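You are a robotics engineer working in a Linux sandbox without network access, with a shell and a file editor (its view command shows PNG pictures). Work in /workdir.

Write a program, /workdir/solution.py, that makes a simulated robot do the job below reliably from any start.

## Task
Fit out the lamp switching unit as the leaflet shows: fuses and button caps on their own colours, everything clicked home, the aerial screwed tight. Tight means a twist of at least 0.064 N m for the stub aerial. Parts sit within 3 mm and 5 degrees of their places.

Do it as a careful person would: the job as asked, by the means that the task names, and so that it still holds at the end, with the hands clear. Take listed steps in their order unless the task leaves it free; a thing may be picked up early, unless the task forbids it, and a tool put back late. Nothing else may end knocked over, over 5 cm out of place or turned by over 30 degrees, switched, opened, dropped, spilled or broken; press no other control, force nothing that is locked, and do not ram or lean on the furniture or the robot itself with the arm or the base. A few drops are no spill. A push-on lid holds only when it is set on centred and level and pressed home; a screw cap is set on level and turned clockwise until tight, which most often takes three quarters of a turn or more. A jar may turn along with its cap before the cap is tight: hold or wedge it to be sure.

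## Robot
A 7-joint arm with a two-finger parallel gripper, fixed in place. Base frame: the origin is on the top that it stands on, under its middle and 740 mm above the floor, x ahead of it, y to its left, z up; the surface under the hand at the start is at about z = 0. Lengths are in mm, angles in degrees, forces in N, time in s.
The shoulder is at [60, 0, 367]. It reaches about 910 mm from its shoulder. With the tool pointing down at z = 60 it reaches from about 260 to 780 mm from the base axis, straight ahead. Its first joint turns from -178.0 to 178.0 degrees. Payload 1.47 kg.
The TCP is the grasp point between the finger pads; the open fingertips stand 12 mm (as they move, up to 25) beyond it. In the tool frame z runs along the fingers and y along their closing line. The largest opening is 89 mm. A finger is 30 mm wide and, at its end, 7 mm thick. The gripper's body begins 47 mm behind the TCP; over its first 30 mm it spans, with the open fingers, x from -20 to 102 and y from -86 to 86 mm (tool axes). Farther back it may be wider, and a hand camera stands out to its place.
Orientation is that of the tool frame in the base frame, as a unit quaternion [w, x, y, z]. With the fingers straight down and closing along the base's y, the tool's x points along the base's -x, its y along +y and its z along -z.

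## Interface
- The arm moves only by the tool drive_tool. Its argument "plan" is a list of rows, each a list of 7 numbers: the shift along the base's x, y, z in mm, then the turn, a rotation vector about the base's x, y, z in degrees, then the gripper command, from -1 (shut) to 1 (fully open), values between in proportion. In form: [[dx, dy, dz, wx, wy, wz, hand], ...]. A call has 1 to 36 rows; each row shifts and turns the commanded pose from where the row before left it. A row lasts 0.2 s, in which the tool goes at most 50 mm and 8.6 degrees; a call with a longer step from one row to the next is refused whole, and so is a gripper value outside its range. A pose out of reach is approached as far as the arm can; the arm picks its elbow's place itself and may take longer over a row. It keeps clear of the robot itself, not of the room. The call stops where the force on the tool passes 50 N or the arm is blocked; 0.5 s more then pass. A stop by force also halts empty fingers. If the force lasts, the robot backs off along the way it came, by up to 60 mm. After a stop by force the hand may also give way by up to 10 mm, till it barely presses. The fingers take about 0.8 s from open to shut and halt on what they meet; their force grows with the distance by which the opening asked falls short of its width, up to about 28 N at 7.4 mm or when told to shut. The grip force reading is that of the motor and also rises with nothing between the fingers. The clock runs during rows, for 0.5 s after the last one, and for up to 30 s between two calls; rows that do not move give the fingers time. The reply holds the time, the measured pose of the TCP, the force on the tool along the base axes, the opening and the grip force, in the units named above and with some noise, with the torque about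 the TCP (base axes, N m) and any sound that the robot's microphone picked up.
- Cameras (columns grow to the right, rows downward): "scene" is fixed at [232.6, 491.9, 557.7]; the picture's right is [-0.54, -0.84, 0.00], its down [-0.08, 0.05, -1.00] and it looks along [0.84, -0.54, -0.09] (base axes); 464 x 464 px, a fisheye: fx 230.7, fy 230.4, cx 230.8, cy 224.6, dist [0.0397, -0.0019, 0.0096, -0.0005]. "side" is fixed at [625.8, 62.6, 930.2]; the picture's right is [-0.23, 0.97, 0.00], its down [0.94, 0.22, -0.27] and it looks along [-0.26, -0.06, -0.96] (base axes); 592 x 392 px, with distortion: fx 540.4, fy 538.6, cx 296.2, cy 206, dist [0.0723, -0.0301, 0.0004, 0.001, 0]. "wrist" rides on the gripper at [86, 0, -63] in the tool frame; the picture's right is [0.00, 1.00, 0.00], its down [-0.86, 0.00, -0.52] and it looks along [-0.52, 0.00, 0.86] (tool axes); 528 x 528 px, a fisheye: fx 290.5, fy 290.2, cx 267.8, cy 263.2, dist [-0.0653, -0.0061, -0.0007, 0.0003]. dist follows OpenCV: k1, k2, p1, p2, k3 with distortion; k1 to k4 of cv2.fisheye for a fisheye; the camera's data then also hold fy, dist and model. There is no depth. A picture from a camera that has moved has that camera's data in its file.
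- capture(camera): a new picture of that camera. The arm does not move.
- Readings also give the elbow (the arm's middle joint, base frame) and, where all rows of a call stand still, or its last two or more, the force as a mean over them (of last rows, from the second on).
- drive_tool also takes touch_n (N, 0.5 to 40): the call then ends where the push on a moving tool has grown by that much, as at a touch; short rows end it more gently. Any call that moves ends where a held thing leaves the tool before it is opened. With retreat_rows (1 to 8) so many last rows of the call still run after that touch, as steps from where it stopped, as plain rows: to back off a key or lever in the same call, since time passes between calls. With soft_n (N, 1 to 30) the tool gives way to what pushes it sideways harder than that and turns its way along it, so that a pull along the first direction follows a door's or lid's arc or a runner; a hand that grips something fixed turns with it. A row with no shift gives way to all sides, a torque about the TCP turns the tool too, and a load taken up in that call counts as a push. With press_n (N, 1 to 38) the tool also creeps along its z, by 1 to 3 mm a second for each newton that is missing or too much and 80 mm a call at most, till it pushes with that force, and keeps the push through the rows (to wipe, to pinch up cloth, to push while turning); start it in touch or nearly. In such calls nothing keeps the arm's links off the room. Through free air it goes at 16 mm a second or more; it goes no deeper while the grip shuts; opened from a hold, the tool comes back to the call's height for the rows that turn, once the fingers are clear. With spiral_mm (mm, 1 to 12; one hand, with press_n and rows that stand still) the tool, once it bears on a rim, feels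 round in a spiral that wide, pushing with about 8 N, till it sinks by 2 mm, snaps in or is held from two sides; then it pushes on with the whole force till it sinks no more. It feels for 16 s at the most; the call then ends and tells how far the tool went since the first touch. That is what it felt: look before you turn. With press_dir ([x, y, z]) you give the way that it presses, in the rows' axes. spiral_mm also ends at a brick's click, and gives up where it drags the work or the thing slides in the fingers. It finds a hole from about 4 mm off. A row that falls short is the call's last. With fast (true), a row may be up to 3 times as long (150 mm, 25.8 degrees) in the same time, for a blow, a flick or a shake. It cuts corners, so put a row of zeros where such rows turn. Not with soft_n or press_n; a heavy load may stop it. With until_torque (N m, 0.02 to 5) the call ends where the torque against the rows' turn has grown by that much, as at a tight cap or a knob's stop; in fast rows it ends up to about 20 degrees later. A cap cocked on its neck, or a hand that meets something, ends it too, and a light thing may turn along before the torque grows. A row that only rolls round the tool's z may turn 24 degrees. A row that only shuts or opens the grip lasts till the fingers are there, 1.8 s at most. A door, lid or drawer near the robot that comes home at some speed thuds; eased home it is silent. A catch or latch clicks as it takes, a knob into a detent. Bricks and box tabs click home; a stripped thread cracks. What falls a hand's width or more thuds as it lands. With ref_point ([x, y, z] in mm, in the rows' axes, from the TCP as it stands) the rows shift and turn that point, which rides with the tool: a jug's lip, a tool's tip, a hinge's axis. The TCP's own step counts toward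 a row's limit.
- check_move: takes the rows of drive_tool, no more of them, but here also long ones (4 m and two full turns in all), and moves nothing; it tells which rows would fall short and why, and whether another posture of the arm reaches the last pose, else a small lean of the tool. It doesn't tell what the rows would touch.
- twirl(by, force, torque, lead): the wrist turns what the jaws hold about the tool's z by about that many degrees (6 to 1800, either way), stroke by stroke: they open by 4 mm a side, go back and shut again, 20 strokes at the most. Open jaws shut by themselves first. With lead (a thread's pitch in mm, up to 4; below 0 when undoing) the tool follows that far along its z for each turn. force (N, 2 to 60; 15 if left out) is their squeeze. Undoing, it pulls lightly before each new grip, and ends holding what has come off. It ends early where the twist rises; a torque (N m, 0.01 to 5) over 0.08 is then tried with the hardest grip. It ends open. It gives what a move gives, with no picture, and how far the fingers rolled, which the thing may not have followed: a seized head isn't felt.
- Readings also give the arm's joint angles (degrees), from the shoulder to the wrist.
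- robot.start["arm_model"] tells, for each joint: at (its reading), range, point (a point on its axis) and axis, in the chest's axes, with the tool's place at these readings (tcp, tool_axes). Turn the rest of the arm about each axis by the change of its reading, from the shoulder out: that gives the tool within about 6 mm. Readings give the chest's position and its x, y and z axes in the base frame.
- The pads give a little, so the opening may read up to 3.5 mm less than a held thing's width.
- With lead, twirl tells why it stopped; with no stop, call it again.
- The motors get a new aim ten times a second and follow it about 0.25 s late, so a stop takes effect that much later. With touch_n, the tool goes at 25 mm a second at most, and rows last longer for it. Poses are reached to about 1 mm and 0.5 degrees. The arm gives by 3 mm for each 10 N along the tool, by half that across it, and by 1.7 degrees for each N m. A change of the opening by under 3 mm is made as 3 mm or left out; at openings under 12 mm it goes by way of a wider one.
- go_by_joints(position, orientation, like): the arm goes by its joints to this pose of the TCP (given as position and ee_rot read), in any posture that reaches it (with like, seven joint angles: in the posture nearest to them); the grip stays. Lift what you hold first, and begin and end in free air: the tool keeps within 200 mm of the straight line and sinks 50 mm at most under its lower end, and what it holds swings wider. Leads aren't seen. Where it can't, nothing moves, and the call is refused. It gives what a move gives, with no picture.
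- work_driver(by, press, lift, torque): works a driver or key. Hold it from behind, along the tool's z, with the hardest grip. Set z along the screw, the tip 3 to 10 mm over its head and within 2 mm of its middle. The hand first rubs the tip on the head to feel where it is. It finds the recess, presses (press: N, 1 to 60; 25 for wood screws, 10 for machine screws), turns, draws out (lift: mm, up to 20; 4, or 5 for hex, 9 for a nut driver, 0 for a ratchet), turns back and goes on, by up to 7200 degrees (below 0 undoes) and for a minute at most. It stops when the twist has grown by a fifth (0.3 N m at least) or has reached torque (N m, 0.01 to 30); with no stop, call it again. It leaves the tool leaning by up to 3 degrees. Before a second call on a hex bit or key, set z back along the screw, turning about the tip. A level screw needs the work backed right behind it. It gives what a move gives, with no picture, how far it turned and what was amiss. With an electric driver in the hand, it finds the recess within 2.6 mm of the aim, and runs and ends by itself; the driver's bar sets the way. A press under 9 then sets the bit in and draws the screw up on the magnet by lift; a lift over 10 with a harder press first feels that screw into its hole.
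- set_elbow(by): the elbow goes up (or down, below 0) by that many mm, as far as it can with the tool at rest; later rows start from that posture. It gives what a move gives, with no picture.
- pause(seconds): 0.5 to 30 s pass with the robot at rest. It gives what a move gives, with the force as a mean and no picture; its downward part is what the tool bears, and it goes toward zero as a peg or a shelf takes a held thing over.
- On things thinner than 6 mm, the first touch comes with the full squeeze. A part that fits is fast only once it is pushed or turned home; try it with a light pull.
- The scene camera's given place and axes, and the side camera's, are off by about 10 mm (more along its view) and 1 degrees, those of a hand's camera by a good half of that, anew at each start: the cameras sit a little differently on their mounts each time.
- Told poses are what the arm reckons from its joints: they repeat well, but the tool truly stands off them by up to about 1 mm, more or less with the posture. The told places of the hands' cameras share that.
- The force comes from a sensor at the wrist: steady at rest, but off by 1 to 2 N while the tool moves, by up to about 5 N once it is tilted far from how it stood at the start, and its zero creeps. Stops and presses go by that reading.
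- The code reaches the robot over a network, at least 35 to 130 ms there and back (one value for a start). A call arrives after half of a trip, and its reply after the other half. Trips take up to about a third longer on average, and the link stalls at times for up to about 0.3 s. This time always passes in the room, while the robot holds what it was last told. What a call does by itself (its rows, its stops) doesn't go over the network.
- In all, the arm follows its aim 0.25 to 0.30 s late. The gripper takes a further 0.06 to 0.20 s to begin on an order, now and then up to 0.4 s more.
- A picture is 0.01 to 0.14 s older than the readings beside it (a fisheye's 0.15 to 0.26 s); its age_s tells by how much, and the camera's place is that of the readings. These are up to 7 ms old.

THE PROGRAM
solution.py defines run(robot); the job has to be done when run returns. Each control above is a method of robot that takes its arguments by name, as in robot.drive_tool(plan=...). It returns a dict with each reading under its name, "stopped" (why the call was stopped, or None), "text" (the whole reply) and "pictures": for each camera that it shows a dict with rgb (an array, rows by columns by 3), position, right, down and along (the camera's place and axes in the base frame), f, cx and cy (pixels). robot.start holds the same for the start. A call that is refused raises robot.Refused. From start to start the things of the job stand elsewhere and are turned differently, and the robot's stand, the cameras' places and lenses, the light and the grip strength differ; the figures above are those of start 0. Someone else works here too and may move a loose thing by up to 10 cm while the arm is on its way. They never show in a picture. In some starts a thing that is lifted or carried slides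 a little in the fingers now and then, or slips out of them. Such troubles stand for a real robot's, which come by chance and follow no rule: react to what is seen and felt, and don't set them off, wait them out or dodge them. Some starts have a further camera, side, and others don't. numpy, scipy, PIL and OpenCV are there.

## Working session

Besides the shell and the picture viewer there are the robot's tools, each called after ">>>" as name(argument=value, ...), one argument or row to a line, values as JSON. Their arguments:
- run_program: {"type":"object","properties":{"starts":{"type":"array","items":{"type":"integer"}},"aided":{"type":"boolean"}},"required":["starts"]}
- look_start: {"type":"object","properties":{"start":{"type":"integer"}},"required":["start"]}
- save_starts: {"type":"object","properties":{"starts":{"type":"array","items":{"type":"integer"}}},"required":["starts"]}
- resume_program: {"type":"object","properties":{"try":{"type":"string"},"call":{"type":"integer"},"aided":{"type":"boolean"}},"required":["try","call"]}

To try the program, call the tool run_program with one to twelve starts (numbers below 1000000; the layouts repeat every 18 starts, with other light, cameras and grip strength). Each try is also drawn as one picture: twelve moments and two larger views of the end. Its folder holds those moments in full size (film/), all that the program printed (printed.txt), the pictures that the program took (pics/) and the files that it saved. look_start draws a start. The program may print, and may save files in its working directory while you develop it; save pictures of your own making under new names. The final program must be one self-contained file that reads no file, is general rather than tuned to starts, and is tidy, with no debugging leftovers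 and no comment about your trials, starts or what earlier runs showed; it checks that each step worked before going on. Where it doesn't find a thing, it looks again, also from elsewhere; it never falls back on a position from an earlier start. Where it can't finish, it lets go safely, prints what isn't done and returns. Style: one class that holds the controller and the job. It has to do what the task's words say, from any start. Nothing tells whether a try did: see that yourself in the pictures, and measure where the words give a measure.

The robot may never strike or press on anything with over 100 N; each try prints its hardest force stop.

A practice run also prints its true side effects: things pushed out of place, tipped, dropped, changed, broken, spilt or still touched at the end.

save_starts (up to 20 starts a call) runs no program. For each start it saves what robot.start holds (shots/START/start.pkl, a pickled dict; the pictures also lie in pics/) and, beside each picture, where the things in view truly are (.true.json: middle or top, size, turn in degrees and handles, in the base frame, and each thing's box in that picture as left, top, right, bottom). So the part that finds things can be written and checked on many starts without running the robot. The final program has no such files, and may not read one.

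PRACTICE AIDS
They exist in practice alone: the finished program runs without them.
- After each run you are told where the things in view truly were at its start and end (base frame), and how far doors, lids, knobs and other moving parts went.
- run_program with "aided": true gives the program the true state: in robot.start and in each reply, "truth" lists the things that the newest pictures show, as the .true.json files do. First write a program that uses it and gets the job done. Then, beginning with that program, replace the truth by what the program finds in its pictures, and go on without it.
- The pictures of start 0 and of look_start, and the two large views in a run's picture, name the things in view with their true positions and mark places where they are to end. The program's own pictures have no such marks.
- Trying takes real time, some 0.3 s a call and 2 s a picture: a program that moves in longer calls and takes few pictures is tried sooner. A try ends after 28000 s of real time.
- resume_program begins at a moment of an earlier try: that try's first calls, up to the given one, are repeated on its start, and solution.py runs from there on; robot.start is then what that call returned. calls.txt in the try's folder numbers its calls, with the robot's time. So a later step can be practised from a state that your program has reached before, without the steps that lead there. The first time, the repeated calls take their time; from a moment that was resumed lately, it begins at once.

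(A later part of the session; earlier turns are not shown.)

```bash
cd /workdir && cat src/a_geom.py src/b_models.py
```

```text
"""Fit out the lamp switching unit: fuses, button caps, relays, radio board, aerial.

All lengths are in mm, angles in degrees and poses are 4 x 4 matrices. Things are modelled as
sets of convex solids, which serve both to find them in the wrist camera's pictures and to keep
the arm clear of them.
"""
import itertools
from contextlib import suppress
from functools import lru_cache
from operator import attrgetter, itemgetter
from types import SimpleNamespace as Record

import cv2
import numpy as np
from scipy.spatial.transform import Rotation

X, Y, Z = np.eye(3)

# Per material: its usual colour; the ends of the stretch of chroma (red less green, blue less
# the two) that it covers from washed out to full; the scatter across it; its range of log light.
LOOKS = dict(
    table=((80, 107, 141), (-0.066, 0.12), (-0.088, 0.158), 0.014, (-1.4, 0.5)),
    green=((35, 90, 55), (-0.07, 0), (-0.38, -0.025), 0.025, (-1.8, 0.4)),
    black=((24, 24, 28), (0, 0), (-0.025, 0.085), 0.028, (-4, -0.75)),
    socket=((24, 24, 28), (0, 0), (-0.025, 0.085), 0.35, (-4, -0.7)),
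    finger=((28, 29, 33), (0, 0), (-0.025, 0.085), 0.028, (-4, -0.75)),
    blue=((35, 75, 185), (-0.075, 0.23), (-0.15, 0.52), 0.028, (-1.8, 0.6)),
    white=((205, 205, 210), (0, 0), (-0.022, 0.055), 0.018, (-0.15, 1.5)),
    orange=((200, 95, 40), (0.12, -0.115), (0.39, -0.39), 0.028, (-1.6, 0.6)),
    purple=((115, 55, 165), (0.045, 0.095), (0.2, 0.34), 0.025, (-1.8, 0.7)),
    red=((180, 35, 42), (0.11, -0.045), (0.68, -0.31), 0.025, (-1.8, 0.7)),
    yellow=((205, 180, 45), (0.02, -0.12), (0.078, -0.46), 0.02, (-1.2, 0.9)),
    brass=((160, 125, 45), (0.03, -0.1), (0.135, -0.43), 0.028, (-1.8, 0.7)),
    grey=((150, 150, 156), (0, 0), (-0.025, 0.055), 0.018, (-0.9, 1.5)),
    metal=((140, 140, 146), (0, 0), (-0.02, 0.05), 0.025, (-0.5, 1.5)),
    rack=((85, 85, 92), (0, 0), (-0.025, 0.06), 0.018, (-2.5, 0.6)))
MATERIALS = list(LOOKS) + ['other']
PALETTE = np.array([look[0] for look in LOOKS.values()] + [(0, 0, 0)], float)
TABLE, FINGER, OTHER = map(MATERIALS.index, ('table', 'finger', 'other'))


# ---------------------------------------------------------------- poses

def spin(axis, degrees=1.0):
    return Rotation.from_rotvec(np.multiply(axis, degrees), degrees=True).as_matrix()


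def turn_between(start, end):
    """Rotation vector, in the outer axes, that takes one pose's orientation to another's."""
    return Rotation.from_matrix(end[:3, :3] @ start[:3, :3].T).as_rotvec(degrees=True)


def pose(axes=np.eye(3), place=(0, 0, 0)):
    result = np.eye(4)
    result[:3, :3], result[:3, 3] = axes, place
    return result


def shifted(frame, shift):
    return pose(frame[:3, :3], frame[:3, 3] + shift)


def inverse(frame):
    return pose(frame[:3, :3].T, -frame[:3, :3].T @ frame[:3, 3])


def carry(frame, points):
    return np.asarray(points, float) @ np.swapaxes(frame[..., :3, :3], -1, -2) + (
        frame[:3, 3] if frame.ndim == 2 else frame[..., None, :3, 3])


def twist(six):
    return pose(spin(six[3:]), six[:3])


def length(vectors):
    return np.linalg.norm(vectors, axis=-1)


def unit_length(vectors):
    return vectors / (length(vectors)[..., None] + 1e-12)


def bearing(vector):
    return np.degrees(np.arctan2(vector[1], vector[0]))


def toward(heading):
    return spin(Z, heading) @ X


def facing(heading, tilt):
    """Tool axes with the camera's side toward heading, raised by tilt from pointing down."""
    return spin(Z, heading) @ spin(Y, -tilt) @ np.diag([1.0, -1.0, -1.0])


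# ---------------------------------------------------------------- convex solids

def prism(material, outline, low, high, at=(0, 0), taper=1.0):
    outline = np.asarray(outline, float)
    rings = [np.c_[outline * scale + at, np.full(len(outline), z)]
             for scale, z in ((1.0, low), (taper, high))]
    return material, np.vstack(rings)


def block(material, width, depth, low, high, at=(0, 0)):
    outline = np.array([[1, -1], [1, 1], [-1, 1], [-1, -1]]) * [width / 2, depth / 2]
    return prism(material, outline, low, high, at)


def span(material, xs, ys, zs):
    return block(material, np.ptp(xs), np.ptp(ys), min(zs), max(zs), (np.mean(xs), np.mean(ys)))


def drum(material, diameter, low, high, at=(0, 0), taper=1.0, sides=24):
    angles = np.arange(sides) * 2 * np.pi / sides
    return prism(material, np.c_[np.cos(angles), np.sin(angles)] * diameter / 2, low, high, at,
                 taper)


def moved(solid, frame):
    return solid[0], carry(frame, solid[1])


def shape(solids, step=2.0):
    """Face planes, edges and evenly spread surface samples of a set of convex solids."""
    normals, centres, firsts, edges, samples = [], [], [], [], []
    for index, (_, corners) in enumerate(solids):
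        n, first = len(corners) // 2, len(normals)
        firsts.append(first)
        faces = [corners[:n][::-1], corners[n:]]
        for i in range(n):
            j = (i + 1) % n
            faces.append(corners[[i, j, n + j, n + i]])
            edges += [(corners[i], corners[j], first, first + 2 + i, index),
                      (corners[n + i], corners[n + j], first + 1, first + 2 + i, index),
                      (corners[j], corners[n + j], first + 2 + i, first + 2 + j, index)]
        for face in faces:
            middle = face.mean(0)
            here, there = face - middle, np.roll(face, -1, 0) - middle
            areas = length(np.cross(here, there)) / 2
            normals.append(unit_length(np.cross(here, there).sum(0)))
            centres.append(middle)
            count = max(1, round(areas.sum() / step ** 2))
            order = np.arange(count) + 0.5
            sector = order / count * len(face)
            k, part = sector.astype(int), (sector % 1)[:, None]
            reach = np.sqrt((order * 0.618034 + 0.19) % 1)[:, None] * (count > 1)
            points = middle + reach * (here[k] * (1 - part) + there[k] * part)
            samples += [(p, normals[-1], areas.sum() / count, index) for p in points]
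    form = Record(solids=solids, materials=np.array([MATERIALS.index(s[0]) for s in solids]),
                  normals=np.array(normals), centres=np.array(centres), firsts=firsts,
                  levels=np.sum(np.multiply(normals, centres), 1),
                  faces=[slice(a, b) for a, b in zip(firsts, firsts[1:] + [None])],
                  corners=np.vstack([s[1] for s in solids]),
                  edges=[np.array(column) for column in zip(*edges)])
    samples = [np.array(column) for column in zip(*samples)]
    bare = distance(form, samples[0] + 0.02 * samples[1]) > 0
    form.points, form.outward, form.areas, form.owner = (column[bare] for column in samples)
    return form


def distance(form, points):
    """Distance of points from a shape; below zero inside, and a little short off its edges."""
    heights = points @ form.normals.T - form.levels
    return np.maximum.reduceat(heights, form.firsts, axis=-1).min(-1)


def outline_points(solids, step):
    """Points along all edges of the solids, and a coarser scatter over their faces."""
    form = shape(solids, 1.5 * step)
    along = [np.linspace(a, b, int(length(b - a) / step) + 2) for a, b in zip(*form.edges[:2])]
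    return np.unique(np.round(np.vstack(along + [form.points]), 1), axis=0)


def cast(scene, origin, rays):
    """Range and material of the first solid that each ray meets among the scene's things."""
    ranges = np.full(len(rays), np.inf)
    materials = np.full(len(rays), TABLE)
    for thing in scene:
        form, eye = thing.form, carry(inverse(thing.frame), origin)
        local = rays @ thing.frame[:3, :3]
        gaps = form.levels - form.normals @ eye
        for (material, corners), faces in zip(form.solids, form.faces):
            sights = unit_length(corners - eye)
            ahead = unit_length(sights.sum(0))
            cone = (sights @ ahead).min()
            near = np.flatnonzero(local @ ahead >= (cone if cone > 0 else -1))
            slopes = form.normals[faces] @ local[near].T
            crossings = gaps[faces, None] / np.where(slopes == 0, 1e-12, slopes)
            enter = np.where(slopes < 0, crossings, 0).max(0)
            leave = np.where(slopes >= 0, crossings, ranges[near]).min(0)
            hit = (enter > 0) & (enter < np.minimum(leave, ranges[near]))
            ranges[near[hit]], materials[near[hit]] = enter[hit], MATERIALS.index(material)
    return ranges, materials


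# ---------------------------------------------------------------- what things look like

FUSE_COLOURS = ('purple', 'red', 'yellow')
CAP_COLOURS = ('blue', 'white', 'orange')
COLUMNS = (-82.0, -24.0, 34.0)
FUSE_ROW, CAP_ROW, RELAY_ROW = -9.0, -45.0, 32.0
RADIO_AT, JACK_AT = (88.0, -25.0), (88.0, 45.0)
BOARD = 8.0

# Per kind of part: the height of its underside when home and as it first meets its socket; how
# much of it the fingers leave free, and what may be added to that; their height over the bench
# and their lean where it is picked up lying; how far short of home it may be let go, and at what
# cost; the push that it is given while held.
FITS = dict(
    fuse=Record(home=7.6, mouth=17.5, free=15.0, spare=(0, 1), lift=0.1, lean=31,
                shorts=((0, 0), (2.8, 6), (4.2, 10)), push=18),
    cap=Record(home=14.5, mouth=20.4, free=4.0, spare=(0, 1.5, 4), lift=2.0, lean=33,
               shorts=((0, 0), (1.5, 3)), push=15),
    relay=Record(home=8.1, mouth=16.0, free=22.5, spare=(0, 1.5, 4), lift=2.5, lean=37,
                 shorts=((0, 0), (3.5, 3)), push=20),
    radio=Record(home=8.3, mouth=14.0, free=3.5, spare=(0, 1.5), lift=2.0, lean=33,
                 shorts=((0, 0), (1.6, 3)), push=22),
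    aerial=Record(home=14.4, mouth=21.5, free=15.5, spare=(0, 1.5, 4), lift=2.5, lean=37,
                  shorts=((3.1, 0),), push=7))
ROUND, TOPPLING, BLADED = ('cap', 'aerial'), ('fuse', 'aerial'), ('fuse', 'relay')
SIGHTS = np.array([spin(Z, 137.5 * count) @ [np.sqrt(1 - z * z), 0, z]
                   for count, z in enumerate(np.linspace(-0.995, 0.995, 200))])


@lru_cache(maxsize=None)
def part_shape(kind, colour):
    """A part upright as it is fitted, the origin in the middle of its underside.

    For each of the evenly spread SIGHTS it tells which samples the part doesn't hide itself.
    """
    if kind == 'fuse':
        solids = [block(colour, 19, 5.1, 6.8, 19.5)]
        solids += [block('metal', 5.1, 0.8, 0, 6.8, (side * 4.7, 0)) for side in (-1, 1)]
    elif kind == 'cap':
        solids = [drum(colour, 20, 0, 13, taper=0.89, sides=32)]
    elif kind == 'relay':
        solids = [block('black', 28, 21, 0, 8.5), block('blue', 28, 21, 8.5, 35)]
    elif kind == 'radio':
        solids = [block('black', 19.5, 31.5, 0, 7), block('red', 24, 40, 7, 8.6),
                  block('metal', 15.4, 16, 8.6, 12, (0, 6.5)),
                  block('black', 7.3, 7.3, 8.6, 9.6, (0, -10.4))]
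    elif kind == 'rack':
        solids = [block('rack', 150, 26, 0, 3)]
        solids += [block('rack', 24.7, 10.7, 3, 13, (x, 0)) for x in (-46, 0, 46)]
    else:
        solids = [drum('brass', 14, 0, 9), drum('black', 12.8, 9, 25, taper=0.96),
                  drum('black', 12.3, 25, 52, taper=0.65), drum('black', 8, 52, 54, taper=0.7)]
    form = shape(solids, dict(relay=3, radio=2.5, rack=4).get(kind, 1.8))
    starts, ranges = form.points + 0.1 * form.outward, np.geomspace(0.7, 25, 9)[:, None, None]
    form.unhidden = np.array([distance(form, starts + ranges * sight).min(0) > 0
                              for sight in SIGHTS])
    return form


@lru_cache(maxsize=None)
def unit_shape(pads=('other',) * 3, discs=('other',) * 3, fitted=()):
    """The unit, its x axis toward the radio's end, with any printed colours and fitted parts."""
    solids = [block('green', 234, 150, 0, BOARD)]
    for side in (-1, 1):
        solids += [block('grey', 243, 2.5, 0, 13.2, (0, side * 78.25)),
                   block('grey', 2.5, 159, 0, 13.2, (side * 120.25, 0)),
                   block('other', 238, 2, 0, BOARD, (0, side * 76)),
                   block('other', 2, 154, 0, BOARD, (side * 118, 0)),
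                   block('other', 18, 27, 0, 3, (side * 131, 0))]
    for x, pad, disc in zip(COLUMNS, pads, discs):
        solids += [block(pad, 36, 16.1, BOARD, BOARD + 0.4, (x, FUSE_ROW)),
                   drum(disc, 29.8, BOARD, BOARD + 0.4, (x, CAP_ROW), sides=32),
                   block('socket', 24.7, 10.4, BOARD, 17.5, (x, FUSE_ROW)),
                   block('socket', 33.3, 26.1, BOARD, 15.2, (x, RELAY_ROW)),
                   block('socket', 13.2, 13.2, BOARD, 14.3, (x, CAP_ROW)),
                   drum('other', 7, 14.3, 20, (x, CAP_ROW), sides=8),
                   block('other', 22, 10, BOARD, 20, (x, 65.5)),
                   block('other', 50, 9, BOARD, BOARD + 0.1, (x, -67.5))]
    solids += [block('socket', 24.8, 36.5, BOARD, 13.3, RADIO_AT),
               drum('other', 10, BOARD, 11, JACK_AT, sides=6),
               drum('brass', 6.2, 11, 19.5, JACK_AT, sides=12)]
    for kind, colour, place in fitted:
        solids += [moved(solid, pose(place=place)) for solid in part_shape(kind, colour).solids]
    return shape(solids, 6.0)


def seats_of(pads, discs):
    """The unit's seats in the leaflet's order; rise is how far a part in one stands above home."""
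    rows = (('fuse', pads, FUSE_ROW), ('cap', discs, CAP_ROW), ('relay', ['blue'] * 3, RELAY_ROW))
    seats = [(kind, colour, (x, y)) for kind, colours, y in rows
             for colour, x in zip(colours, COLUMNS)]
    seats += [('radio', 'red', RADIO_AT), ('aerial', 'brass', JACK_AT)]
    return [Record(kind=kind, colour=colour, form=part_shape(kind, colour), rise=None, fast=False,
                   place=at + (FITS[kind].home,), doubted=[], tried=[], spots=[], presses=0)
            for kind, colour, at in seats]


def fingertip(gap):
    """How far the fingertips stand beyond the TCP at an opening."""
    return np.sqrt(55 ** 2 - (gap / 2 - 9) ** 2) - 30.04


def finger_solids(gap):
    solids = []
    for side in (-1, 1):
        for material, half, corner, ys, (front, back) in (
                ('finger', 15, 2, (0, 2), (1.2, 32)), ('finger', 16, 2.3, (2, 7), (0.2, 32)),
                ('finger', 8, 0.1, (7, 13.8), (11, 40)), ('other', 15, 0.1, (0, 22), (32, 60)),
                ('other', 11, 0.1, (0, 43), (48, 85))):
            tip, root = fingertip(gap) - front, fingertip(gap) - back
            profile = [(half, root), (half, tip - corner), (half - corner, tip),
                       (corner - half, tip), (-half, tip - corner), (-half, root)]
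            solids.append(moved(prism(material, profile, *sorted(side * (gap / 2 + np.array(ys)))),
                                pose(spin(X, 90))))
    return solids


BODY_SOLIDS = [span('other', (-32, 33), (-56, 56), (-150, -45)),
               span('other', (-61, -32), (-28, 28), (-125, -81)),
               span('other', (33, 80), (-18, 18), (-150, -85)),
               moved(block('other', 24, 32, -33, 0),
                     pose(spin(Y, -31.2), (86, 0, -70)))]
HANDFUL = shape([span('other', (-30, 30), (-25, 25), (-15, 50))], 40)
STAND = shape([span('other', (-135, 136), (-130, 220), (63, 100)),
               drum('other', 250, 0, 63, sides=20),
               drum('other', 220, 100, 150, sides=12),
               drum('other', 150, 100, 430, (60, 0), sides=12),
               drum('other', 120, 100, 900, (-100, 160), sides=8)], 100)
LEAFLET, LEAFLET_FACE = (
    shape([moved(prism(material, profile, -half, half), pose(np.array([Y, Z, X]).T))], 30)
    for material, profile, half in (('other', [(-100, 0), (102, 0), (54, 273)], 215),
                                    ('white', [(-94, 2), (-93, 2), (56, 266)], 210)))
LEAFLET_FOOT, LEAFLET_SLOPE = np.array([0, -94, 2.0]), unit_length(np.array([0, 150, 264.0]))
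DRAWINGS = ((-153, 192), (-51, 192), (51, 192), (153, 192), (-160, 62), (-65, 35), (52, 70),
            (153, 65))


@lru_cache(maxsize=None)
def hand_points(gap):
    """Surface points of the fingers and of the rest of the hand, in the tool's frame."""
    solids = finger_solids(gap)
    return (outline_points([s for s in solids if s[0] == 'finger'], 4),
            outline_points([s for s in solids if s[0] == 'other'] + BODY_SOLIDS, 14))


@lru_cache(maxsize=None)
def hand_shape(gap):
    return shape(finger_solids(gap) + BODY_SOLIDS[:1], 40)
```

```bash
cd /workdir && cat src/c_edges.py
```

```text
# ---------------------------------------------------------------- the fisheye on the wrist

def camera_pose(picture):
    axes = np.array([picture['right'], picture['down'], picture['along']], float).T
    return pose(Rotation.from_matrix(axes).as_matrix(), picture['position'])


def make_view(picture, tool, gap, mount):
    """A picture with its lens, the pose of the hand and the corrected pose of the camera."""
    angles = np.linspace(0, 1.3, 600)
    told = camera_pose(picture)
    return Record(raw=np.asarray(picture['rgb'], np.uint8), told=told, camera=told @ mount,
                  focal=np.array([picture['f'], picture['fy']]), angles=angles,
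                  centre=np.array([picture['cx'], picture['cy']]),
                  lens=np.append(np.asarray(picture['dist'])[::-1], 1),
                  hand=Record(form=hand_shape(round(gap, 1)), frame=tool), load=[])


def bent(view, angles):
    return angles * np.polyval(view.lens, angles * angles)


def project(view, points):
    local = (points - view.camera[:3, 3]) @ view.camera[:3, :3]
    radius = np.hypot(local[..., 0], local[..., 1]) + 1e-9
    angles = np.minimum(np.arctan2(radius, local[..., 2]), view.angles[-1])
    return local[..., :2] * (bent(view, angles) / radius)[..., None] * view.focal + view.centre


def rays_through(view, pixels):
    flat = (pixels - view.centre) / view.focal
    angles = np.interp(length(flat), bent(view, view.angles), view.angles)[..., None]
    local = np.concatenate([unit_length(flat) * np.sin(angles), np.cos(angles)], -1)
    return local @ view.camera[:3, :3].T


def on_plane(view, pixels, height):
    rays, eye = rays_through(view, pixels), view.camera[:3, 3]
    return eye + rays * (height - eye[2]) / np.minimum(rays[..., 2:], -1e-3)


def in_frame(view, pixels, border=0):
    size = np.array(view.rgb.shape[1::-1])
    return (((pixels >= border) & (pixels <= size - 1 - border)).all(-1)
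            & (length(pixels - view.centre) < 0.52 * size[0] - border))


# ---------------------------------------------------------------- fitting outlines

def outline(view, thing, scene):
    """Points on a thing's visible edges, their normals in the picture and their contrast."""
    form, frame, eye = thing.form, thing.frame, view.camera[:3, 3]
    starts, ends, left, right, owner = form.edges
    front = form.normals @ carry(inverse(frame), eye) > form.levels
    shade = 0.5 + 0.5 * (form.normals @ frame[2, :3]).clip(0)
    crease = front[left] & front[right] & (abs(shade[left] - shade[right]) > 0.3)
    chosen = np.flatnonzero(((front[left] != front[right]) | crease)
                            & (form.materials[owner] != OTHER))
    starts, ends = carry(frame, starts), carry(frame, ends)
    spans = length(project(view, starts[chosen]) - project(view, ends[chosen]))
    counts = np.clip(np.round(spans / 2.5), 1, 30).astype(int)
    edge, spans = np.repeat(chosen, counts), np.repeat(spans, counts)
    share = np.concatenate([(np.arange(n) + 0.5) / n for n in counts])
    runs, crease, own = (ends - starts)[edge], crease[edge], form.materials[owner[edge]]
    inner, outer = np.where(front[left], [left, right], [right, left])[:, edge]
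    points = starts[edge] + share[:, None] * runs
    sights, ranges, pixels = unit_length(points - eye), length(points - eye), project(view, points)

    outward = unit_length(np.cross(sights, runs))
    widths = [((points - carry(frame, form.centres[face])) * outward).sum(1)
              / ranges * view.focal[0] for face in (inner, outer)]
    outward *= np.sign(widths[0])[:, None]
    probes = np.vstack([sights + outward * step / view.focal[0] for step in (-2, -0.3, 0.3, 2.2)])
    met, seen = (column.reshape(4, -1) for column in cast(scene, eye, probes))
    contrast = (PALETTE[seen[2]] * np.where(crease, shade[outer], 0.8)[:, None]
                - PALETTE[own] * shade[inner, None]) @ (np.eye(3) - 0.2)
    good = ((seen[0] == own) & (seen[1] == own) & (seen[2] == seen[3]) & (seen[2] != OTHER)
            & (met[1:3].min(0) > ranges - 4) & (length(contrast) > 18)
            & ((seen[2] == own) == crease) & (~crease | (np.abs(widths).min(0) > 1.5))
            & ((spans < 12) | (abs(share - 0.5) < 0.5 - 2 / spans.clip(1)))
            & (spans > 0.5) & in_frame(view, pixels, 6))
    normals = unit_length(project(view, points + 1e-3 * runs) - pixels)[:, ::-1] * [1, -1]
    normals *= np.sign((normals * (project(view, points + outward / 10) - pixels)).sum(1))[:, None]
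    return Record(points=points[good], pixels=pixels[good], normals=normals[good],
                  contrast=unit_length(contrast[good]), owner=owner[edge][good])


def edge_offsets(view, line, reach):
    """How far, in pixels, the picture's edges lie outside an outline, and how plain they are."""
    steps = np.arange(-reach - 4, reach + 4.01, 0.25)
    places = line.pixels[:, None] + steps[:, None] * line.normals[:, None]
    along = line.normals[:, None, ::-1] * [1, -1]
    profile = np.mean([cv2.remap(view.rgb, (places + side * along).astype(np.float32), None,
                                 cv2.INTER_LINEAR) for side in (-1, 0, 1)], 0) / 255
    rise = ((profile[:, 8:] - profile[:, :-8]) @ (np.eye(3) - 0.2) * line.contrast[:, None]).sum(2)
    liking = np.exp(-0.5 * (steps[4:-4] / (1.2 * reach)) ** 2) * (abs(steps[4:-4]) <= reach)
    best, rows = (rise * liking).argmax(1) + 4, np.arange(len(rise))
    light = profile[rows[:, None], best[:, None] + np.arange(-9, 10)] ** 2.2
    inner, outer = light[:, :2].mean(1), light[:, -2:].mean(1)
    mixed = ((light.mean(1) - inner) * (outer - inner)).sum(1) / (length(outer - inner) ** 2 + 1e-9)
    fine = (0.5 - mixed) * 19 / 4
    plain = np.clip(rise[rows, best - 4] / 0.08, 0, 1) * (abs(fine) < 1.3)
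    return steps[best] + fine.clip(-2, 2), plain


def edge_terms(view, thing, scene, reach):
    """An outline with its offsets and their change, per mm, as its points move in the room."""
    line = outline(view, thing, scene)
    line.offsets, line.weights = (edge_offsets(view, line, reach) if len(line.points)
                                  else np.zeros((2, 0)))
    line.slopes = np.stack([((project(view, line.points + 0.01 * axis) - line.pixels)
                             * line.normals).sum(1) / 0.01 for axis in np.eye(3)], 1)
    return line


def levers(line, frame):
    """Change of the offsets with a shift and turn of the outline along a frame's own axes."""
    turns = np.radians(np.cross(line.points - frame[:3, 3], line.slopes))
    return np.hstack([line.slopes @ frame[:3, :3], turns @ frame[:3, :3]])


def joined(lines):
    return (np.concatenate([line.offsets for line in lines]),
            np.concatenate([line.weights for line in lines]))


def robust_step(slopes, offsets, weights, drift, spread, reach):
    """The step that best meets the offsets, stray ones aside, and the spread of the unknowns."""
    step = np.zeros(len(spread))
    for _ in range(8):
        misses = (offsets - slopes @ step) / max(0.3, reach / 5)
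        trust = weights / (1 + misses ** 2) / (0.6 * max(1, reach / 3)) ** 2
        normal = slopes.T @ (slopes * trust[:, None]) + np.diag(1 / np.square(spread))
        step = np.linalg.solve(normal, slopes.T @ (trust * offsets) - drift / np.square(spread))
    return step


def refine(views, thing, others, spread, reaches, axes=np.eye(3)):
    """Fit a thing's frame to its outlines; gives the share of them that the pictures bear out.

    spread limits the three shifts and three turns along the given axes, about the thing's middle.
    """
    drift, support = np.zeros(6), 0.0
    for reach in reaches:
        lines = [edge_terms(view, thing, [thing, view.hand] + view.load + others, reach)
                 for view in views]
        offsets, weights = joined(lines)
        if len(offsets) < 8:
            return 0.0
        pivot = pose(axes, middle_of(thing))
        slopes = np.vstack([levers(line, pivot) for line in lines])
        step = robust_step(slopes, offsets, weights, drift, spread, reach)
        thing.frame, drift = pivot @ twist(step) @ inverse(pivot) @ thing.frame, drift + step
        support = np.mean(weights * (abs(offsets - slopes @ step) < 1))
    return support


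def middle_of(thing):
    corners = thing.form.corners
    return carry(thing.frame, (corners.min(0) + corners.max(0)) / 2)


def calibrate(views, unit, mount):
    """Fit the camera's mount together with the unit, allowing for the arm's small errors."""
    spread = np.concatenate([[6, 6, 6, 0.7, 0.7, 0.7], [20, 20, 0.5, 0.1, 0.1, 10]]
                            + [[0.4, 0.4, 0.4, 0.06, 0.06, 0.06]] * len(views))
    drift = np.zeros(len(spread))
    for reach in (24, 24, 18, 12, 8, 5, 3, 2, 2):
        lines = [edge_terms(view, unit, [unit, view.hand], reach) for view in views]
        slopes = []
        for index, (view, line) in enumerate(zip(views, lines)):
            rows = np.zeros((len(line.points), len(views) + 2, 6))
            rows[:, 0], rows[:, 1] = -levers(line, view.camera), levers(line, unit.frame)
            rows[:, index + 2] = levers(line, view.hand.frame)
            slopes.append(rows.reshape(-1, len(spread)))
        slopes, (offsets, weights) = np.vstack(slopes), joined(lines)
        step = robust_step(slopes, offsets, weights, drift, spread, reach)
        mount, unit.frame = mount @ twist(step[:6]), unit.frame @ twist(step[6:12])
        drift[:12] += step[:12]
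        for view in views:
            view.camera = view.told @ mount
    if np.mean(weights * (abs(offsets - slopes @ step) < 1)) < 0.5:
        raise RuntimeError('the views of the unit do not agree')
    return mount
```

```bash
cd /workdir && cat src/d_find.py
```

```text
# ---------------------------------------------------------------- finding things by colour

AKIN = dict.fromkeys(('yellow', 'brass', 'orange'), ('yellow', 'brass', 'orange'))
RESTS = dict(fuse=[spin(X, 90), spin(Y, 90), spin(X, 180), np.eye(3)],
             cap=[np.eye(3), spin(X, 90), spin(X, 180)],
             relay=[spin(X, 90), np.eye(3), spin(Y, 90), spin(X, 180)],
             radio=[np.eye(3), spin(X, 180), spin(Y, 75), spin(Y, -75)],
             aerial=[spin(X, 94), np.eye(3)], rack=[np.eye(3)])


def chroma_of(rgb):
    total = rgb.sum(-1) + 15
    return ((rgb[..., 0] - rgb[..., 1]) / total,
            (rgb[..., 2] - (rgb[..., 0] + rgb[..., 1]) / 2) / total, total)


def colour_balance(pictures):
    """Gains that give the bench top, the commonest bluish colour in view, its usual hue."""
    rgb = np.vstack([cv2.blur(np.asarray(p, np.float32), (3, 3))[::3, ::3].reshape(-1, 3)
                     for p in pictures])
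    chroma, usual = np.stack(chroma_of(rgb)[:2], 1), chroma_of(PALETTE[TABLE])[:2]
    cells, index, counts = np.unique(np.round(chroma / 0.015), axis=0, return_inverse=True,
                                     return_counts=True)
    peak = np.argmax(counts * np.exp(-0.5 * (length(cells * 0.015 - usual) / 0.05) ** 2))
    near = length(chroma - chroma[index.ravel() == peak].mean(0)) < 0.025
    gains = PALETTE[TABLE] / np.median(rgb[near], 0)
    return (gains / gains.mean()).astype(np.float32)


def hue_misses(rgb):
    """How far colours lie from each material's stretch of chroma, in squared scatters."""
    (red, blue, _), misses = chroma_of(rgb), []
    for _, (a, b), (c, d), scatter, _ in LOOKS.values():
        share = np.clip(((red - a) * (c - a) + (blue - b) * (d - b))
                        / ((c - a) ** 2 + (d - b) ** 2), 0, 1)
        misses.append(((red - a - share * (c - a)) ** 2 + (blue - b - share * (d - b)) ** 2)
                      / scatter ** 2)
    return np.array(misses)


def read_colours(view, balance):
    """Balance a view and work out how well each pixel suits each material.

    Where red alone or blue alone is overexposed, it may in truth be stronger than it shows.
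    """
    view.rgb = view.raw * balance
    smooth = cv2.GaussianBlur(view.rgb, (0, 0), 0.7)
    misses, total = hue_misses(smooth), chroma_of(smooth)[2]
    bright = cv2.dilate(view.raw, np.ones((3, 3))) > 242
    burnt = bright & ~bright[..., ::-1]
    where = burnt.any(-1)
    for excess in np.geomspace(0.1, 1, 7):
        gain = 1 + excess * burnt[where] * (1 - smooth[where][:, ::-1] / 270)
        misses[:, where] = np.minimum(misses[:, where], hue_misses(smooth[where] * gain))
    bench = total[misses[TABLE] < 2]
    level = float(np.median(bench)) if len(bench) > 3000 else 343.0
    view.rgb *= 343 / level
    light = np.log(total / level)
    view.suits = np.array([np.exp(-0.5 * (miss + ((light - light.clip(*look[4])) / 0.2) ** 2))
                           for miss, look in zip(misses, LOOKS.values())], np.float16)
    view.floor = view.suits[TABLE]


def forget(view, hiding):
    """Start explaining a view afresh, knowing only what hides the bench."""
    grid = np.dstack(np.indices(view.floor.shape)[::-1])
    view.rays = rays_through(view, grid[::2, ::2].reshape(-1, 2) + 0.5).astype(np.float32)
    view.open = in_frame(view, grid, 2)
    view.open[int(view.centre[1] + 0.53 * view.focal[1]):] = False
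    view.ground = view.floor.copy()
    explain(view, [view.hand, Record(form=STAND, frame=np.eye(4))] + hiding)


def explain(view, things):
    """Take the pixels that known things account for out of the search for new ones."""
    seen = cast(things, view.camera[:3, 3], view.rays)[1].reshape(view.open[::2, ::2].shape)
    for material in set(np.unique(seen)) - {TABLE}:
        covered = cv2.resize(cv2.dilate((seen == material).astype(np.uint8), np.ones((3, 3))),
                             view.open.shape[::-1], interpolation=cv2.INTER_NEAREST) > 0
        if material in (FINGER, OTHER):
            view.open &= ~covered
        else:
            view.ground[covered] = np.maximum(view.ground[covered], view.suits[material][covered])


def pixels_of(view, points):
    """Row and column of the pixels that show the points, and whether the view is open there."""
    pixels = project(view, points)
    columns, rows = np.moveaxis(np.round(pixels).astype(int), -1, 0)
    where = rows.clip(0, view.open.shape[0] - 1), columns.clip(0, view.open.shape[1] - 1)
    return where, view.open[where] & in_frame(view, pixels)


def apparent(view, form, frames, keep):
    """Some surface samples of a shape at each frame, and how many pixels each one covers."""
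    points, axes = carry(frames, form.points[keep]), frames[:, :3, :3]
    sights = (view.camera[:3, 3] - points) @ axes
    sizes = (form.outward[keep] * sights).sum(-1).clip(0) / length(sights) ** 3 * form.areas[keep]
    if hasattr(form, 'unhidden'):
        sizes *= form.unhidden[(sights.mean(1) @ SIGHTS.T).argmax(1)][:, keep]
    return points, sizes * view.focal.prod()


def likeness(views, form, frames, thinning=1):
    """For each frame: the pixels' net vote for the shape lying so, their count, the share seen."""
    keep = np.flatnonzero(form.materials[form.owner] != OTHER)[::thinning]
    votes, count, whole = np.zeros((3, len(frames)))
    for view in views:
        points, sizes = apparent(view, form, frames, keep)
        where, shown = pixels_of(view, points)
        odds = (view.suits[(form.materials[form.owner[keep]],) + where]
                - np.maximum(view.ground[where], 0.25))
        votes += thinning * (sizes * shown * odds).sum(1)
        count += thinning * (sizes * shown).sum(1)
        whole += thinning * sizes.sum(1)
    return votes, count + 1e-6, count / (whole + 1e-6)


def agreement(views, thing):
    votes, count, _ = likeness(views, thing.form, thing.frame[None], 2)
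    return votes[0] / count[0]


def is_plain(part, least):
    """Whether a part's colours and outlines, taken together, bear out where it is thought to be."""
    return part.match + part.support > least and min(part.match, part.support) > 0.1


def climb(score, frame, pivot, spread, rounds=4, axes=np.eye(3)):
    """Improve a frame by trying ever smaller shifts and turns along the given axes."""
    random = np.random.default_rng(0)
    for scale in 0.55 ** np.arange(rounds):
        steps = random.normal(size=(50, 6)) * spread * scale
        steps[0] = 0
        about = pose(axes, carry(frame, pivot))
        moves = np.tile(np.eye(4), (len(steps), 1, 1))
        moves[:, :3, :3], moves[:, :3, 3] = spin(steps[:, 3:]), steps[:, :3]
        frames = about @ moves @ inverse(about) @ frame
        scores = score(frames)
        frame = frames[scores.argmax()]
    return scores.max(), frame


def broad(mask, cells):
    """The parts of a mask that are at least so many cells wide."""
    return cv2.morphologyEx(mask.astype(np.uint8), cv2.MORPH_OPEN, np.ones((cells, cells)))


def blobs(view, colour, least, most):
    """Pixels at the middles of unexplained patches of a colour, within a range of sizes in mm2."""
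    mask = (view.suits[MATERIALS.index(colour)] - view.ground > 0.35) & view.open
    _, _, stats, middles = cv2.connectedComponentsWithStats(mask.astype(np.uint8))
    places, eye = on_plane(view, middles[1:], 5), view.camera[:3, 3]
    areas = stats[1:, 4] * length(places - eye) ** 2 / view.focal.prod()
    return middles[1:][(areas > least) & (areas < most) & (stats[1:, 4] > 7)
                       & (length(places - eye) < 800) & (length(places) < 1000)]


def surround(views, place, radius):
    """The share of a ring round a place that is bench top or otherwise accounted for."""
    ring = place + radius * toward(np.arange(0, 360, 10)[:, None])
    looks = [(view,) + pixels_of(view, ring) for view in views]
    return 1 - (sum(((view.ground[where] < 0.25) & shown).sum() for view, where, shown in looks)
                / max(12, sum(shown.sum() for _, _, shown in looks)))


def views_of(views, place, most=3):
    showing = [view for view in views if pixels_of(view, place)[1]]
    return sorted(showing, key=lambda view: length(view.camera[:3, 3] - place))[:most]


def resting(form, axes):
    """The frame of a shape that lies turned so on the bench top, its origin over zero."""
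    return pose(axes, -Z * (form.corners @ axes[2]).min())


def hearts_of(view, form, colour, frames):
    """For a shape at each frame, the middle of what a view shows of its colour."""
    own = np.flatnonzero(form.materials[form.owner] == MATERIALS.index(colour))
    points, sizes = apparent(view, form, frames, own)
    return np.average(points, 1, np.repeat(sizes[..., None] + 1e-6, 3, 2))


def adjust(part, views, spread, rounds):
    """A reading of a part in some views, moved about till their pixels suit it best."""
    votes, frame = climb(lambda frames: likeness(views, part.form, frames, 2)[0], part.frame,
                         part.form.points.mean(0), spread, rounds)
    return Record(**dict(vars(part), frame=frame, views=views, votes=votes))


def lay(views, pixel, kind, colour, supports, spread):
    """The ways for a part to lie so that its colour shows at a pixel of the first view.

    There is one for each side that it may rest on, the likeliest first.
    """
    def best_on(axes, support):
        frames = pose(place=on_plane(views[0], pixel, support)) @ yaws @ resting(form, axes)
        hearts = hearts_of(views[0], form, colour, frames)
        frames[:, :3, 3] += on_plane(views[0], pixel, hearts[:, 2:]) - hearts
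        first = frames[likeness(views, form, frames, 2)[0].argmax()]
        return adjust(Record(kind=kind, colour=colour, form=form, frame=first), views, spread,
                      3 if spread[0] < 3 and max(spread) < 8 else 5)

    form, yaws = part_shape(kind, colour), pose_stack(spin(Z * np.arange(0, 360, 15)[:, None]))
    found = [max((best_on(axes, support) for support in supports), key=attrgetter('votes'))
             for axes in RESTS[kind]]
    for part in found[1:]:
        part.votes -= 0.08 * abs(part.votes)
    return sorted(found, key=lambda part: -part.votes)


def pose_stack(axes):
    frames = np.tile(np.eye(4), (len(axes), 1, 1))
    frames[:, :3, :3] = axes
    return frames


def find_parts(views, kinds, supports, wanted, expected):
    """Parts in unexplained patches; where readings compete for a patch, the best one gets it."""
    guesses = [adjust(part, views, (2.5, 2.5, 0, 0, 0, 5), 3) for part in expected]
    for kind, colour in kinds:
        sizes, radius = ((500, 6000), 90) if kind == 'rack' else ((20, 1800), 42)
        slide = dict(rack=12, radio=5).get(kind, 2.5)
        seeds = [(view, pixel, on_plane(view, pixel, 7)) for view in views
                 for pixel in blobs(view, colour, *sizes)]
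        done = []
        for view, pixel, place in sorted(seeds, key=lambda s: length(s[0].camera[:3, 3] - s[2])):
            if any(length(place - other) < 18 for other in done) or not wanted(place):
                continue
            showing = [view] + [other for other in views_of(views, place) if other is not view][:2]
            if surround(showing, place, radius) > 0.6:
                done.append(place)
                guesses += lay(showing, pixel, kind, colour, supports(place),
                               (slide, slide, 0, 0, 0, 7))[:1]
    found = []
    for guess in sorted(guesses, key=lambda guess: -guess.votes):
        votes, count, _ = likeness(guess.views, guess.form, guess.frame[None])
        guess.match = votes[0] / count[0]
        if guess.match > 0.15 and votes[0] > max(10, 0.5 * guess.votes):
            found.append(guess)
            for view in views:
                explain(view, [guess])
    return found


def find_unit(views, form):
    """The frame at which the unit best suits the large green patches, and how well."""
    yaws = pose_stack(spin(Z * np.arange(0, 360, 12)[:, None]))
    shifts = [(x, y, 0) for x in range(-60, 61, 20) for y in range(-60, 61, 20)]
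    places = [on_plane(view, pixel, BOARD) for view in views
              for pixel in blobs(view, 'green', 4000, 50000)]
    best, done = (0.0, None), []
    for place in places:
        if any(length(place - other) < 50 for other in done):
            continue
        done.append(place)
        showing = views_of(views, place)
        frames = np.vstack([pose(place=place * [1, 1, 0] + shift) @ yaws for shift in shifts])
        for first in frames[np.argsort(-likeness(showing, form, frames, 13)[0])[:3]]:
            for axes in (np.eye(3), spin(Z, 180)):
                _, frame = climb(lambda tried: likeness(showing, form, tried, 3)[0],
                                 first @ pose(axes), 0 * Z, [8, 8, 0, 0, 0, 4])
                votes, count, seen = likeness(showing, form, frame[None])
                match = votes[0] / count[0] * min(1, seen[0] / 0.5)
                best = max(best, (match, frame), key=itemgetter(0))
    return best


def on_leaflet(places):
    """Points of the leaflet's face, from how far across it and up from its foot they lie."""
    return LEAFLET_FOOT + np.array(list(places), float) @ [X, LEAFLET_SLOPE]


def in_front(view, frames):
    """Whether the camera is on the printed side of the leaflet at each frame."""
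    sights = view.camera[:3, 3] - carry(frames, LEAFLET_FOOT[None])[:, 0]
    return (sights * (frames[:, :3, :3] @ np.cross(X, LEAFLET_SLOPE))).sum(1) > 20


def find_leaflet(views, wanted=lambda frame: True):
    """The frame at which the leaflet's white margin and green drawings show best, and how well."""
    margin = [(x, 0) for x in np.linspace(-195, 195, 14)]
    margin += [(x, up) for x in (-210, 210) for up in np.linspace(10, 250, 9)]
    sides = np.repeat(np.eye(3), [14, 9, 9], 0)
    probes = [on_leaflet(margin + step * sides @ [(0, 1), (1, 0), (-1, 0)]) for step in (16, -16)]
    probes.append(on_leaflet((x + aside, up) for x, up in DRAWINGS for aside in (-20, 0, 20)))
    tints = [[cv2.blur(view.suits[MATERIALS.index(material)].astype(np.float32), (size, size))
              for material, size in (('grey', 3), ('green', 7))] for view in views]

    def score(frames):
        edges = ink = 0
        for view, (white, green) in zip(views, tints):
            (inner, shown), (outer, also), (drawn, too) = (
                pixels_of(view, carry(frames, points)) for points in probes)
            paper = np.maximum(white[inner], green[inner])
            votes = paper * (0.3 + view.floor[outer]) - view.floor[inner] - 0.3
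            edges = edges + (votes * shown * also) @ sides * in_front(view, frames)[:, None]
            ink = ink + ((green[drawn].clip(0, 0.4) - 0.1) * too).sum(1) * in_front(view, frames)
        return np.minimum(edges.sum(1) + 2 * edges.min(1) + 5 * ink, 15 * ink)

    frames = []
    for view in views:
        bench = broad(view.floor > 0.3, 5)
        for contour in cv2.findContours(bench, cv2.RETR_LIST, cv2.CHAIN_APPROX_NONE)[0]:
            if len(contour) > 150:
                rim = on_plane(view, contour[::5, 0].astype(float), 0)
                for place, run in zip(rim, np.roll(rim, 4, 0) - np.roll(rim, -4, 0)):
                    frames += [pose(spin(Z, bearing(side * run)), place) @ pose(place=-LEAFLET_FOOT)
                               for side in (-1, 1) if 200 < length(place) < 1100]
    frames = np.array(list(filter(wanted, frames)))
    if not len(frames):
        return 0.0, None
    return max((climb(score, first, LEAFLET_FOOT, [12, 12, 0, 0, 0, 3], 5)
                for first in frames[np.argsort(-score(frames))[:8]]), key=itemgetter(0))


def leaflet_misfit(view, frame):
    """How many points show bench where the leaflet should be, or paper just off its foot."""
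    face = on_leaflet(itertools.product(range(-190, 191, 20), (22, 45, 70)))
    before = [(x, -ahead, 0) for x in range(-190, 191, 20) for ahead in (115, 135)]
    beside = on_leaflet(itertools.product((-270, -250, -230, 230, 250, 270), (10, 20, 30)))
    misfit = 0
    for points, material in ((face, 'table'), (before, 'white'), (beside, 'white')):
        points = carry(frame, points)
        where, shown = pixels_of(view, points)
        shown &= length(points - view.camera[:3, 3]) < 550
        misfit += (shown & (view.suits[MATERIALS.index(material)][where] > 0.5)).sum()
    return misfit * in_front(view, frame[None])[0]


def refit_leaflet(views, leaflet):
    face = Record(form=LEAFLET_FACE, frame=leaflet.frame)
    refine(views, face, [], [10, 10, 0.01, 0.01, 0.01, 3], (10, 6, 3))
    leaflet.frame = face.frame


def showing(view, part, others):
    """The share of a part's unhidden surface that has its own colour in a view."""
    form, eye = part.form, view.camera[:3, 3]
    sights = carry(part.frame, form.points) - eye
    sizes = -(form.outward @ part.frame[:3, :3].T * unit_length(sights)).sum(1) * form.areas
    unhidden = cast([part, view.hand] + others, eye, unit_length(sights))[0] > length(sights) - 0.1
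    sizes = sizes.clip(0) * unhidden
    suits = view.suits[(form.materials[form.owner],) + pixels_of(view, eye + sights)[0]]
    return sizes @ suits / (sizes.sum() + 1)


def standing_height(view, seat, home, unit):
    """How far above its home a part shows in its socket, or None if it isn't there."""
    fit, best = FITS[seat.kind], (0.15, None)
    for rise in np.arange(0, fit.mouth - fit.home + 1, 2):
        part = Record(form=seat.form, frame=shifted(home, rise * Z))
        support = refine([view], part, [unit], [0.15, 0.15, 2, 0.5, 0.5, 0.3], (3, 2, 2))
        score = support * showing(view, part, [unit])
        if score > best[0]:
            best = score, float((part.frame - home)[2, 3])
    return best[1]
```

```bash
cd /workdir && cat src/e_grips.py
```

```text
# ---------------------------------------------------------------- ways to hold a part

def lowest(tool, gap):
    """The height of the fingers' lowest corner."""
    return carry(tool, fingertip_corners(round(gap, 1)))[:, 2].min()


@lru_cache(maxsize=None)
def fingertip_corners(gap):
    return np.vstack([corners for material, corners in finger_solids(gap) if material == 'finger'])


def underside(part):
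    return carry(part.frame, part.form.corners)[:, 2].min()


def closing_axes(part):
    """Level lines, in a part's own axes, along which the fingers can close on it."""
    up = part.frame[2, :3]
    if part.kind not in ROUND:
        axes = [X, Y, Z]
    elif abs(up[2]) > 0.7:
        axes = [toward(angle) for angle in range(0, 180, 20)]
    else:
        axes = [unit_length(np.cross(Z, up))] + [Z] * (part.kind == 'cap')
    return [side * axis for axis in axes for side in (1, -1) if abs(axis @ up) < 0.4]


def width_along(part, axis):
    return 12.8 if part.kind == 'aerial' else float(np.ptp(part.form.corners @ axis))


def awkwardness(tool):
    """A cost that grows as the tool turns away from the arm's easiest way to hold it."""
    return length(turn_between(pose(facing(bearing(tool[:3, 3]), 10)), tool)) / 150


def holding(part, tool, axis):
    """A part as it will be held; chances counts the tries at its socket that this grip gets."""
    return Record(kind=part.kind, colour=part.colour, form=part.form, axis=axis, chances=0,
                  width=width_along(part, axis),
                  hold=settled(inverse(tool) @ part.frame, axis, part))


def grip(held, tool, cost):
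    """Ways to come at a grip: with the fingers well open or barely so, steeply or more flatly."""
    found = []
    for play, steepness, extra in ((12, 0.7, 0), (5, 0.7, 1.5), (5, -0.2, 3)):
        rise = unit_length(steepness * Z - tool[:3, 2])
        back = max(55, (62 - lowest(tool, held.width)) / rise[2])
        path = [shifted(tool, rise * share * back + 4 * Z) for share in (1, 0.6, 0.3, 0.1, 0)]
        found.append(Record(path=path + [tool], gaps=[held.width + play, held.width], held=held,
                            cost=cost + extra + awkwardness(tool)))
    return found


def fitting_grips(part):
    """Grips on a part as it lies in which it can go straight to its socket."""
    fit, up, found = FITS[part.kind], part.frame[2, :3], []
    standing = up[2] > 0.9
    leans = (0, 15, -15, 30, -30) if standing else (fit.lean, fit.lean - 3)
    for axis, lean, extra in itertools.product(closing_axes(part), leans, fit.spare):
        side = np.cross(Z, axis)
        if not (standing or side @ up > 0.8) or (part.kind == 'radio' and axis @ X):
            continue
        along = -np.cos(np.radians(lean)) * Z - np.sin(np.radians(lean)) * side
        width = width_along(part, axis)
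        tool = part.frame @ pose(np.array([np.cross(axis, along), axis, along]).T,
                                 (fit.free + extra) * Z - fingertip(width) * along)
        short = underside(part) + fit.lift - lowest(tool, width)
        if short > 0 or not standing:
            tool = shifted(tool, tool[:3, 0] * short / tool[2, 0])
        if pad_cover(part, tool, axis)[0] > 3:
            found += grip(holding(part, tool, axis), tool, abs(lean - leans[0]) / 12 + extra / 2)
    return found


def square_grips(part):
    """All grips square on a part as it lies that will do to carry it."""
    found, (points, _, areas) = [], skin(part.kind, part.colour)
    middle = carry(part.frame, np.average(points, 0, areas))
    height = np.ptp(carry(part.frame, part.form.corners)[:, 2])
    for axis, tilt, shift, lift in itertools.product(
            closing_axes(part), range(-36, 61, 12), range(-21, 22, 3), (1.1, 4, 10)):
        axes = facing(bearing(part.frame[:3, :3] @ axis) + 90, tilt)
        width = width_along(part, axis)
        tool = pose(axes, middle - fingertip(width) * axes[:, 2] + shift * axes[:, 0])
        tool = shifted(tool, (underside(part) + lift - lowest(tool, width)) * Z)
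        cover, place = pad_cover(part, tool, axis)
        if lift < height - 3 and cover > 2:
            held = holding(part, tool, axis)
            cost = (30 / cover + length((place - middle)[:2]) / 5 + abs(shift) / 25
                    + abs(tilt - 5) / 60 + 1.5 * abs(axis[2])
                    + min([stance.cost for stance in stances(held)], default=np.inf))
            found += grip(held, tool, cost) if cost < np.inf else []
    return found


def carrying_grips(part):
    """Grips to carry a part somewhere better; a fuse may be taken askew, as the pads turn it."""
    found, middle = square_grips(part), middle_of(part)
    for angle in (15, -15, 30, -30, 42) * (part.kind == 'fuse'):
        turn = pose(spin(Z, angle), middle) @ pose(place=-middle)
        for way in square_grips(Record(**dict(vars(part), frame=turn @ part.frame))):
            across = (carry(part.frame, part.form.corners) - middle) @ way.path[-1][:3, 1]
            way.gaps[0] += max(0, 2 * abs(across).max() - way.held.width - 2)
            way.cost += 1 + abs(angle) / 15
            found.append(way)
    return found


def pad_cover(part, tool, axis):
    """The area of a part's flanks, in mm2, under the less covered of the pads, and its middle."""
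    points, outward, areas = skin(part.kind, part.colour)
    width, across = width_along(part, axis), points @ axis
    x, _, z = carry(inverse(tool) @ part.frame, points).T
    aside, back = 15 - abs(x), fingertip(width) - 1.2 - z
    under = ((aside > 0) & (back > 0) & (aside + back > 2) & (abs(outward @ axis) > 0.7)
             & (abs(across - (across.min() + across.max()) / 2) > width / 2 - 1.2))
    cover = min(areas[under & (side * outward @ axis > 0)].sum() for side in (1, -1))
    return cover, carry(part.frame, points[under].mean(0)) if cover else None


@lru_cache(maxsize=None)
def skin(kind, colour):
    form = shape(part_shape(kind, colour).solids, 0.9)
    return form.points, form.outward, form.areas


def settled(hold, axis, part):
    """A part's pose in the hand once the pads have squared and centred it."""
    along = hold[:3, :3] @ axis
    square = Rotation.align_vectors([Y * np.sign(along[1])], [along])[0].as_matrix()
    middle = middle_of(Record(form=part.form, frame=hold))
    return pose(square, middle * [1, 0, 1]) @ pose(place=-middle) @ hold


def seatings(held, home):
    """Ways to bring a held part down toward its home, which is a frame in the room."""
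    fit, found = FITS[held.kind], []
    angles = range(0, 360, 15) if held.kind in ROUND else range(0, 360, 180)
    travel = fit.mouth - fit.home
    for angle in angles[:1] if held.kind == 'radio' else angles:
        tool = home @ pose(spin(Z, angle)) @ inverse(held.hold)
        top = max(travel + 40, 70 - lowest(tool, held.width))
        for short, extra in fit.shorts:
            found.append(Record(
                path=[shifted(tool, rise * Z) for rise in (top, top / 2, travel, short)],
                gaps=[held.width, held.width + 7], short=short,
                cost=awkwardness(tool) + extra))
    return found


def stances(held):
    """Ways to hold a part on the bench, over the origin, or as little above it as the hand allows.

    The radio board leans when it is set on edge, so as to tip the right way.
    """
    first, found = X if abs(held.axis[2]) > 0.5 else Z, []
    for up in [side * axis for axis in (first, np.cross(first, held.axis)) for side in (1, -1)]:
        if up[2] < -0.5 or (up[2] > 0.5 and held.kind in TOPPLING):
            continue
        x, _, z = held.hold[:3, :3] @ (up + 0.25 * Z * (held.kind == 'radio'))
        tool = pose(facing(0, np.degrees(np.arctan2(x, -z))))
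        part = Record(form=held.form, frame=tool @ held.hold)
        tool = shifted(tool, -middle_of(part) * [1, 1, 0] - underside(part) * Z)
        body = carry(tool, hand_points(round(held.width))[1])
        drop = max(0.0, 0.6 - lowest(tool, held.width), 8 - body[:, 2].min())
        if drop < 16:
            unsteady = dict(fuse=3 * abs(up[0]), radio=4 - 6 * up[2]).get(held.kind, -2 * up[2])
            found.append(Record(tool=tool, drop=drop, cost=drop / 2 + unsteady))
    return found


def layings(held, spot):
    """Ways to put a held part down at a spot on the bench, each with the part as it then lies."""
    found = []
    for stance, heading in itertools.product(stances(held), range(0, 360, 30)):
        tool = pose(spin(Z, heading), spot) @ stance.tool
        found.append(Record(
            path=[shifted(tool, (stance.drop + rise) * Z) for rise in (70, 35, 12, 0)],
            part=Record(kind=held.kind, colour=held.colour, form=held.form, frame=tool @ held.hold),
            gaps=[held.width, held.width + 14], cost=stance.cost))
    return found


def dragging_ways(part, shift):
    """Ways to draw a part along its support by a shift, under the shut fingertips."""
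    found, points = [], carry(part.frame, part.form.points)
    top = points[points[:, 2] > points[:, 2].max() - 1]
    aim = top.mean(0) + 0.4 * np.ptp(top @ unit_length(shift)) / 2 * unit_length(shift)
    for heading, tilt, roll in itertools.product(range(0, 360, 15), (0, 30, 44, 52, 60),
                                                 (0, 90, -90)):
        tool = pose(facing(heading, tilt) @ spin(Z, roll))
        tips = carry(tool, fingertip_corners(0))
        tool = shifted(tool, aim - tips[tips[:, 2] < tips[:, 2].min() + 0.6].mean(0))
        rise = unit_length(0.3 * Z - tool[:3, 2])
        path = [shifted(tool, rise * share * 58 / rise[2] + 4 * Z) for share in (1, 0.6, 0.3, 0)]
        found.append(Record(path=path + [shifted(tool, share * shift) for share in (0, 0.5, 1)],
                            gaps=[0], held=None, cost=tilt / 30 + awkwardness(tool)))
    return found


def downward_ways(place, headings, gap, rise):
    """Ways to bring the fingertips straight down to a place."""
    tools = [pose(facing(heading, 0), place + fingertip(gap) * Z) for heading in headings]
    return [Record(path=[shifted(tool, share * rise * Z) for share in (1, 0.5, 0.1, 0)],
                   gaps=[gap], cost=awkwardness(tool)) for tool in tools]
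```

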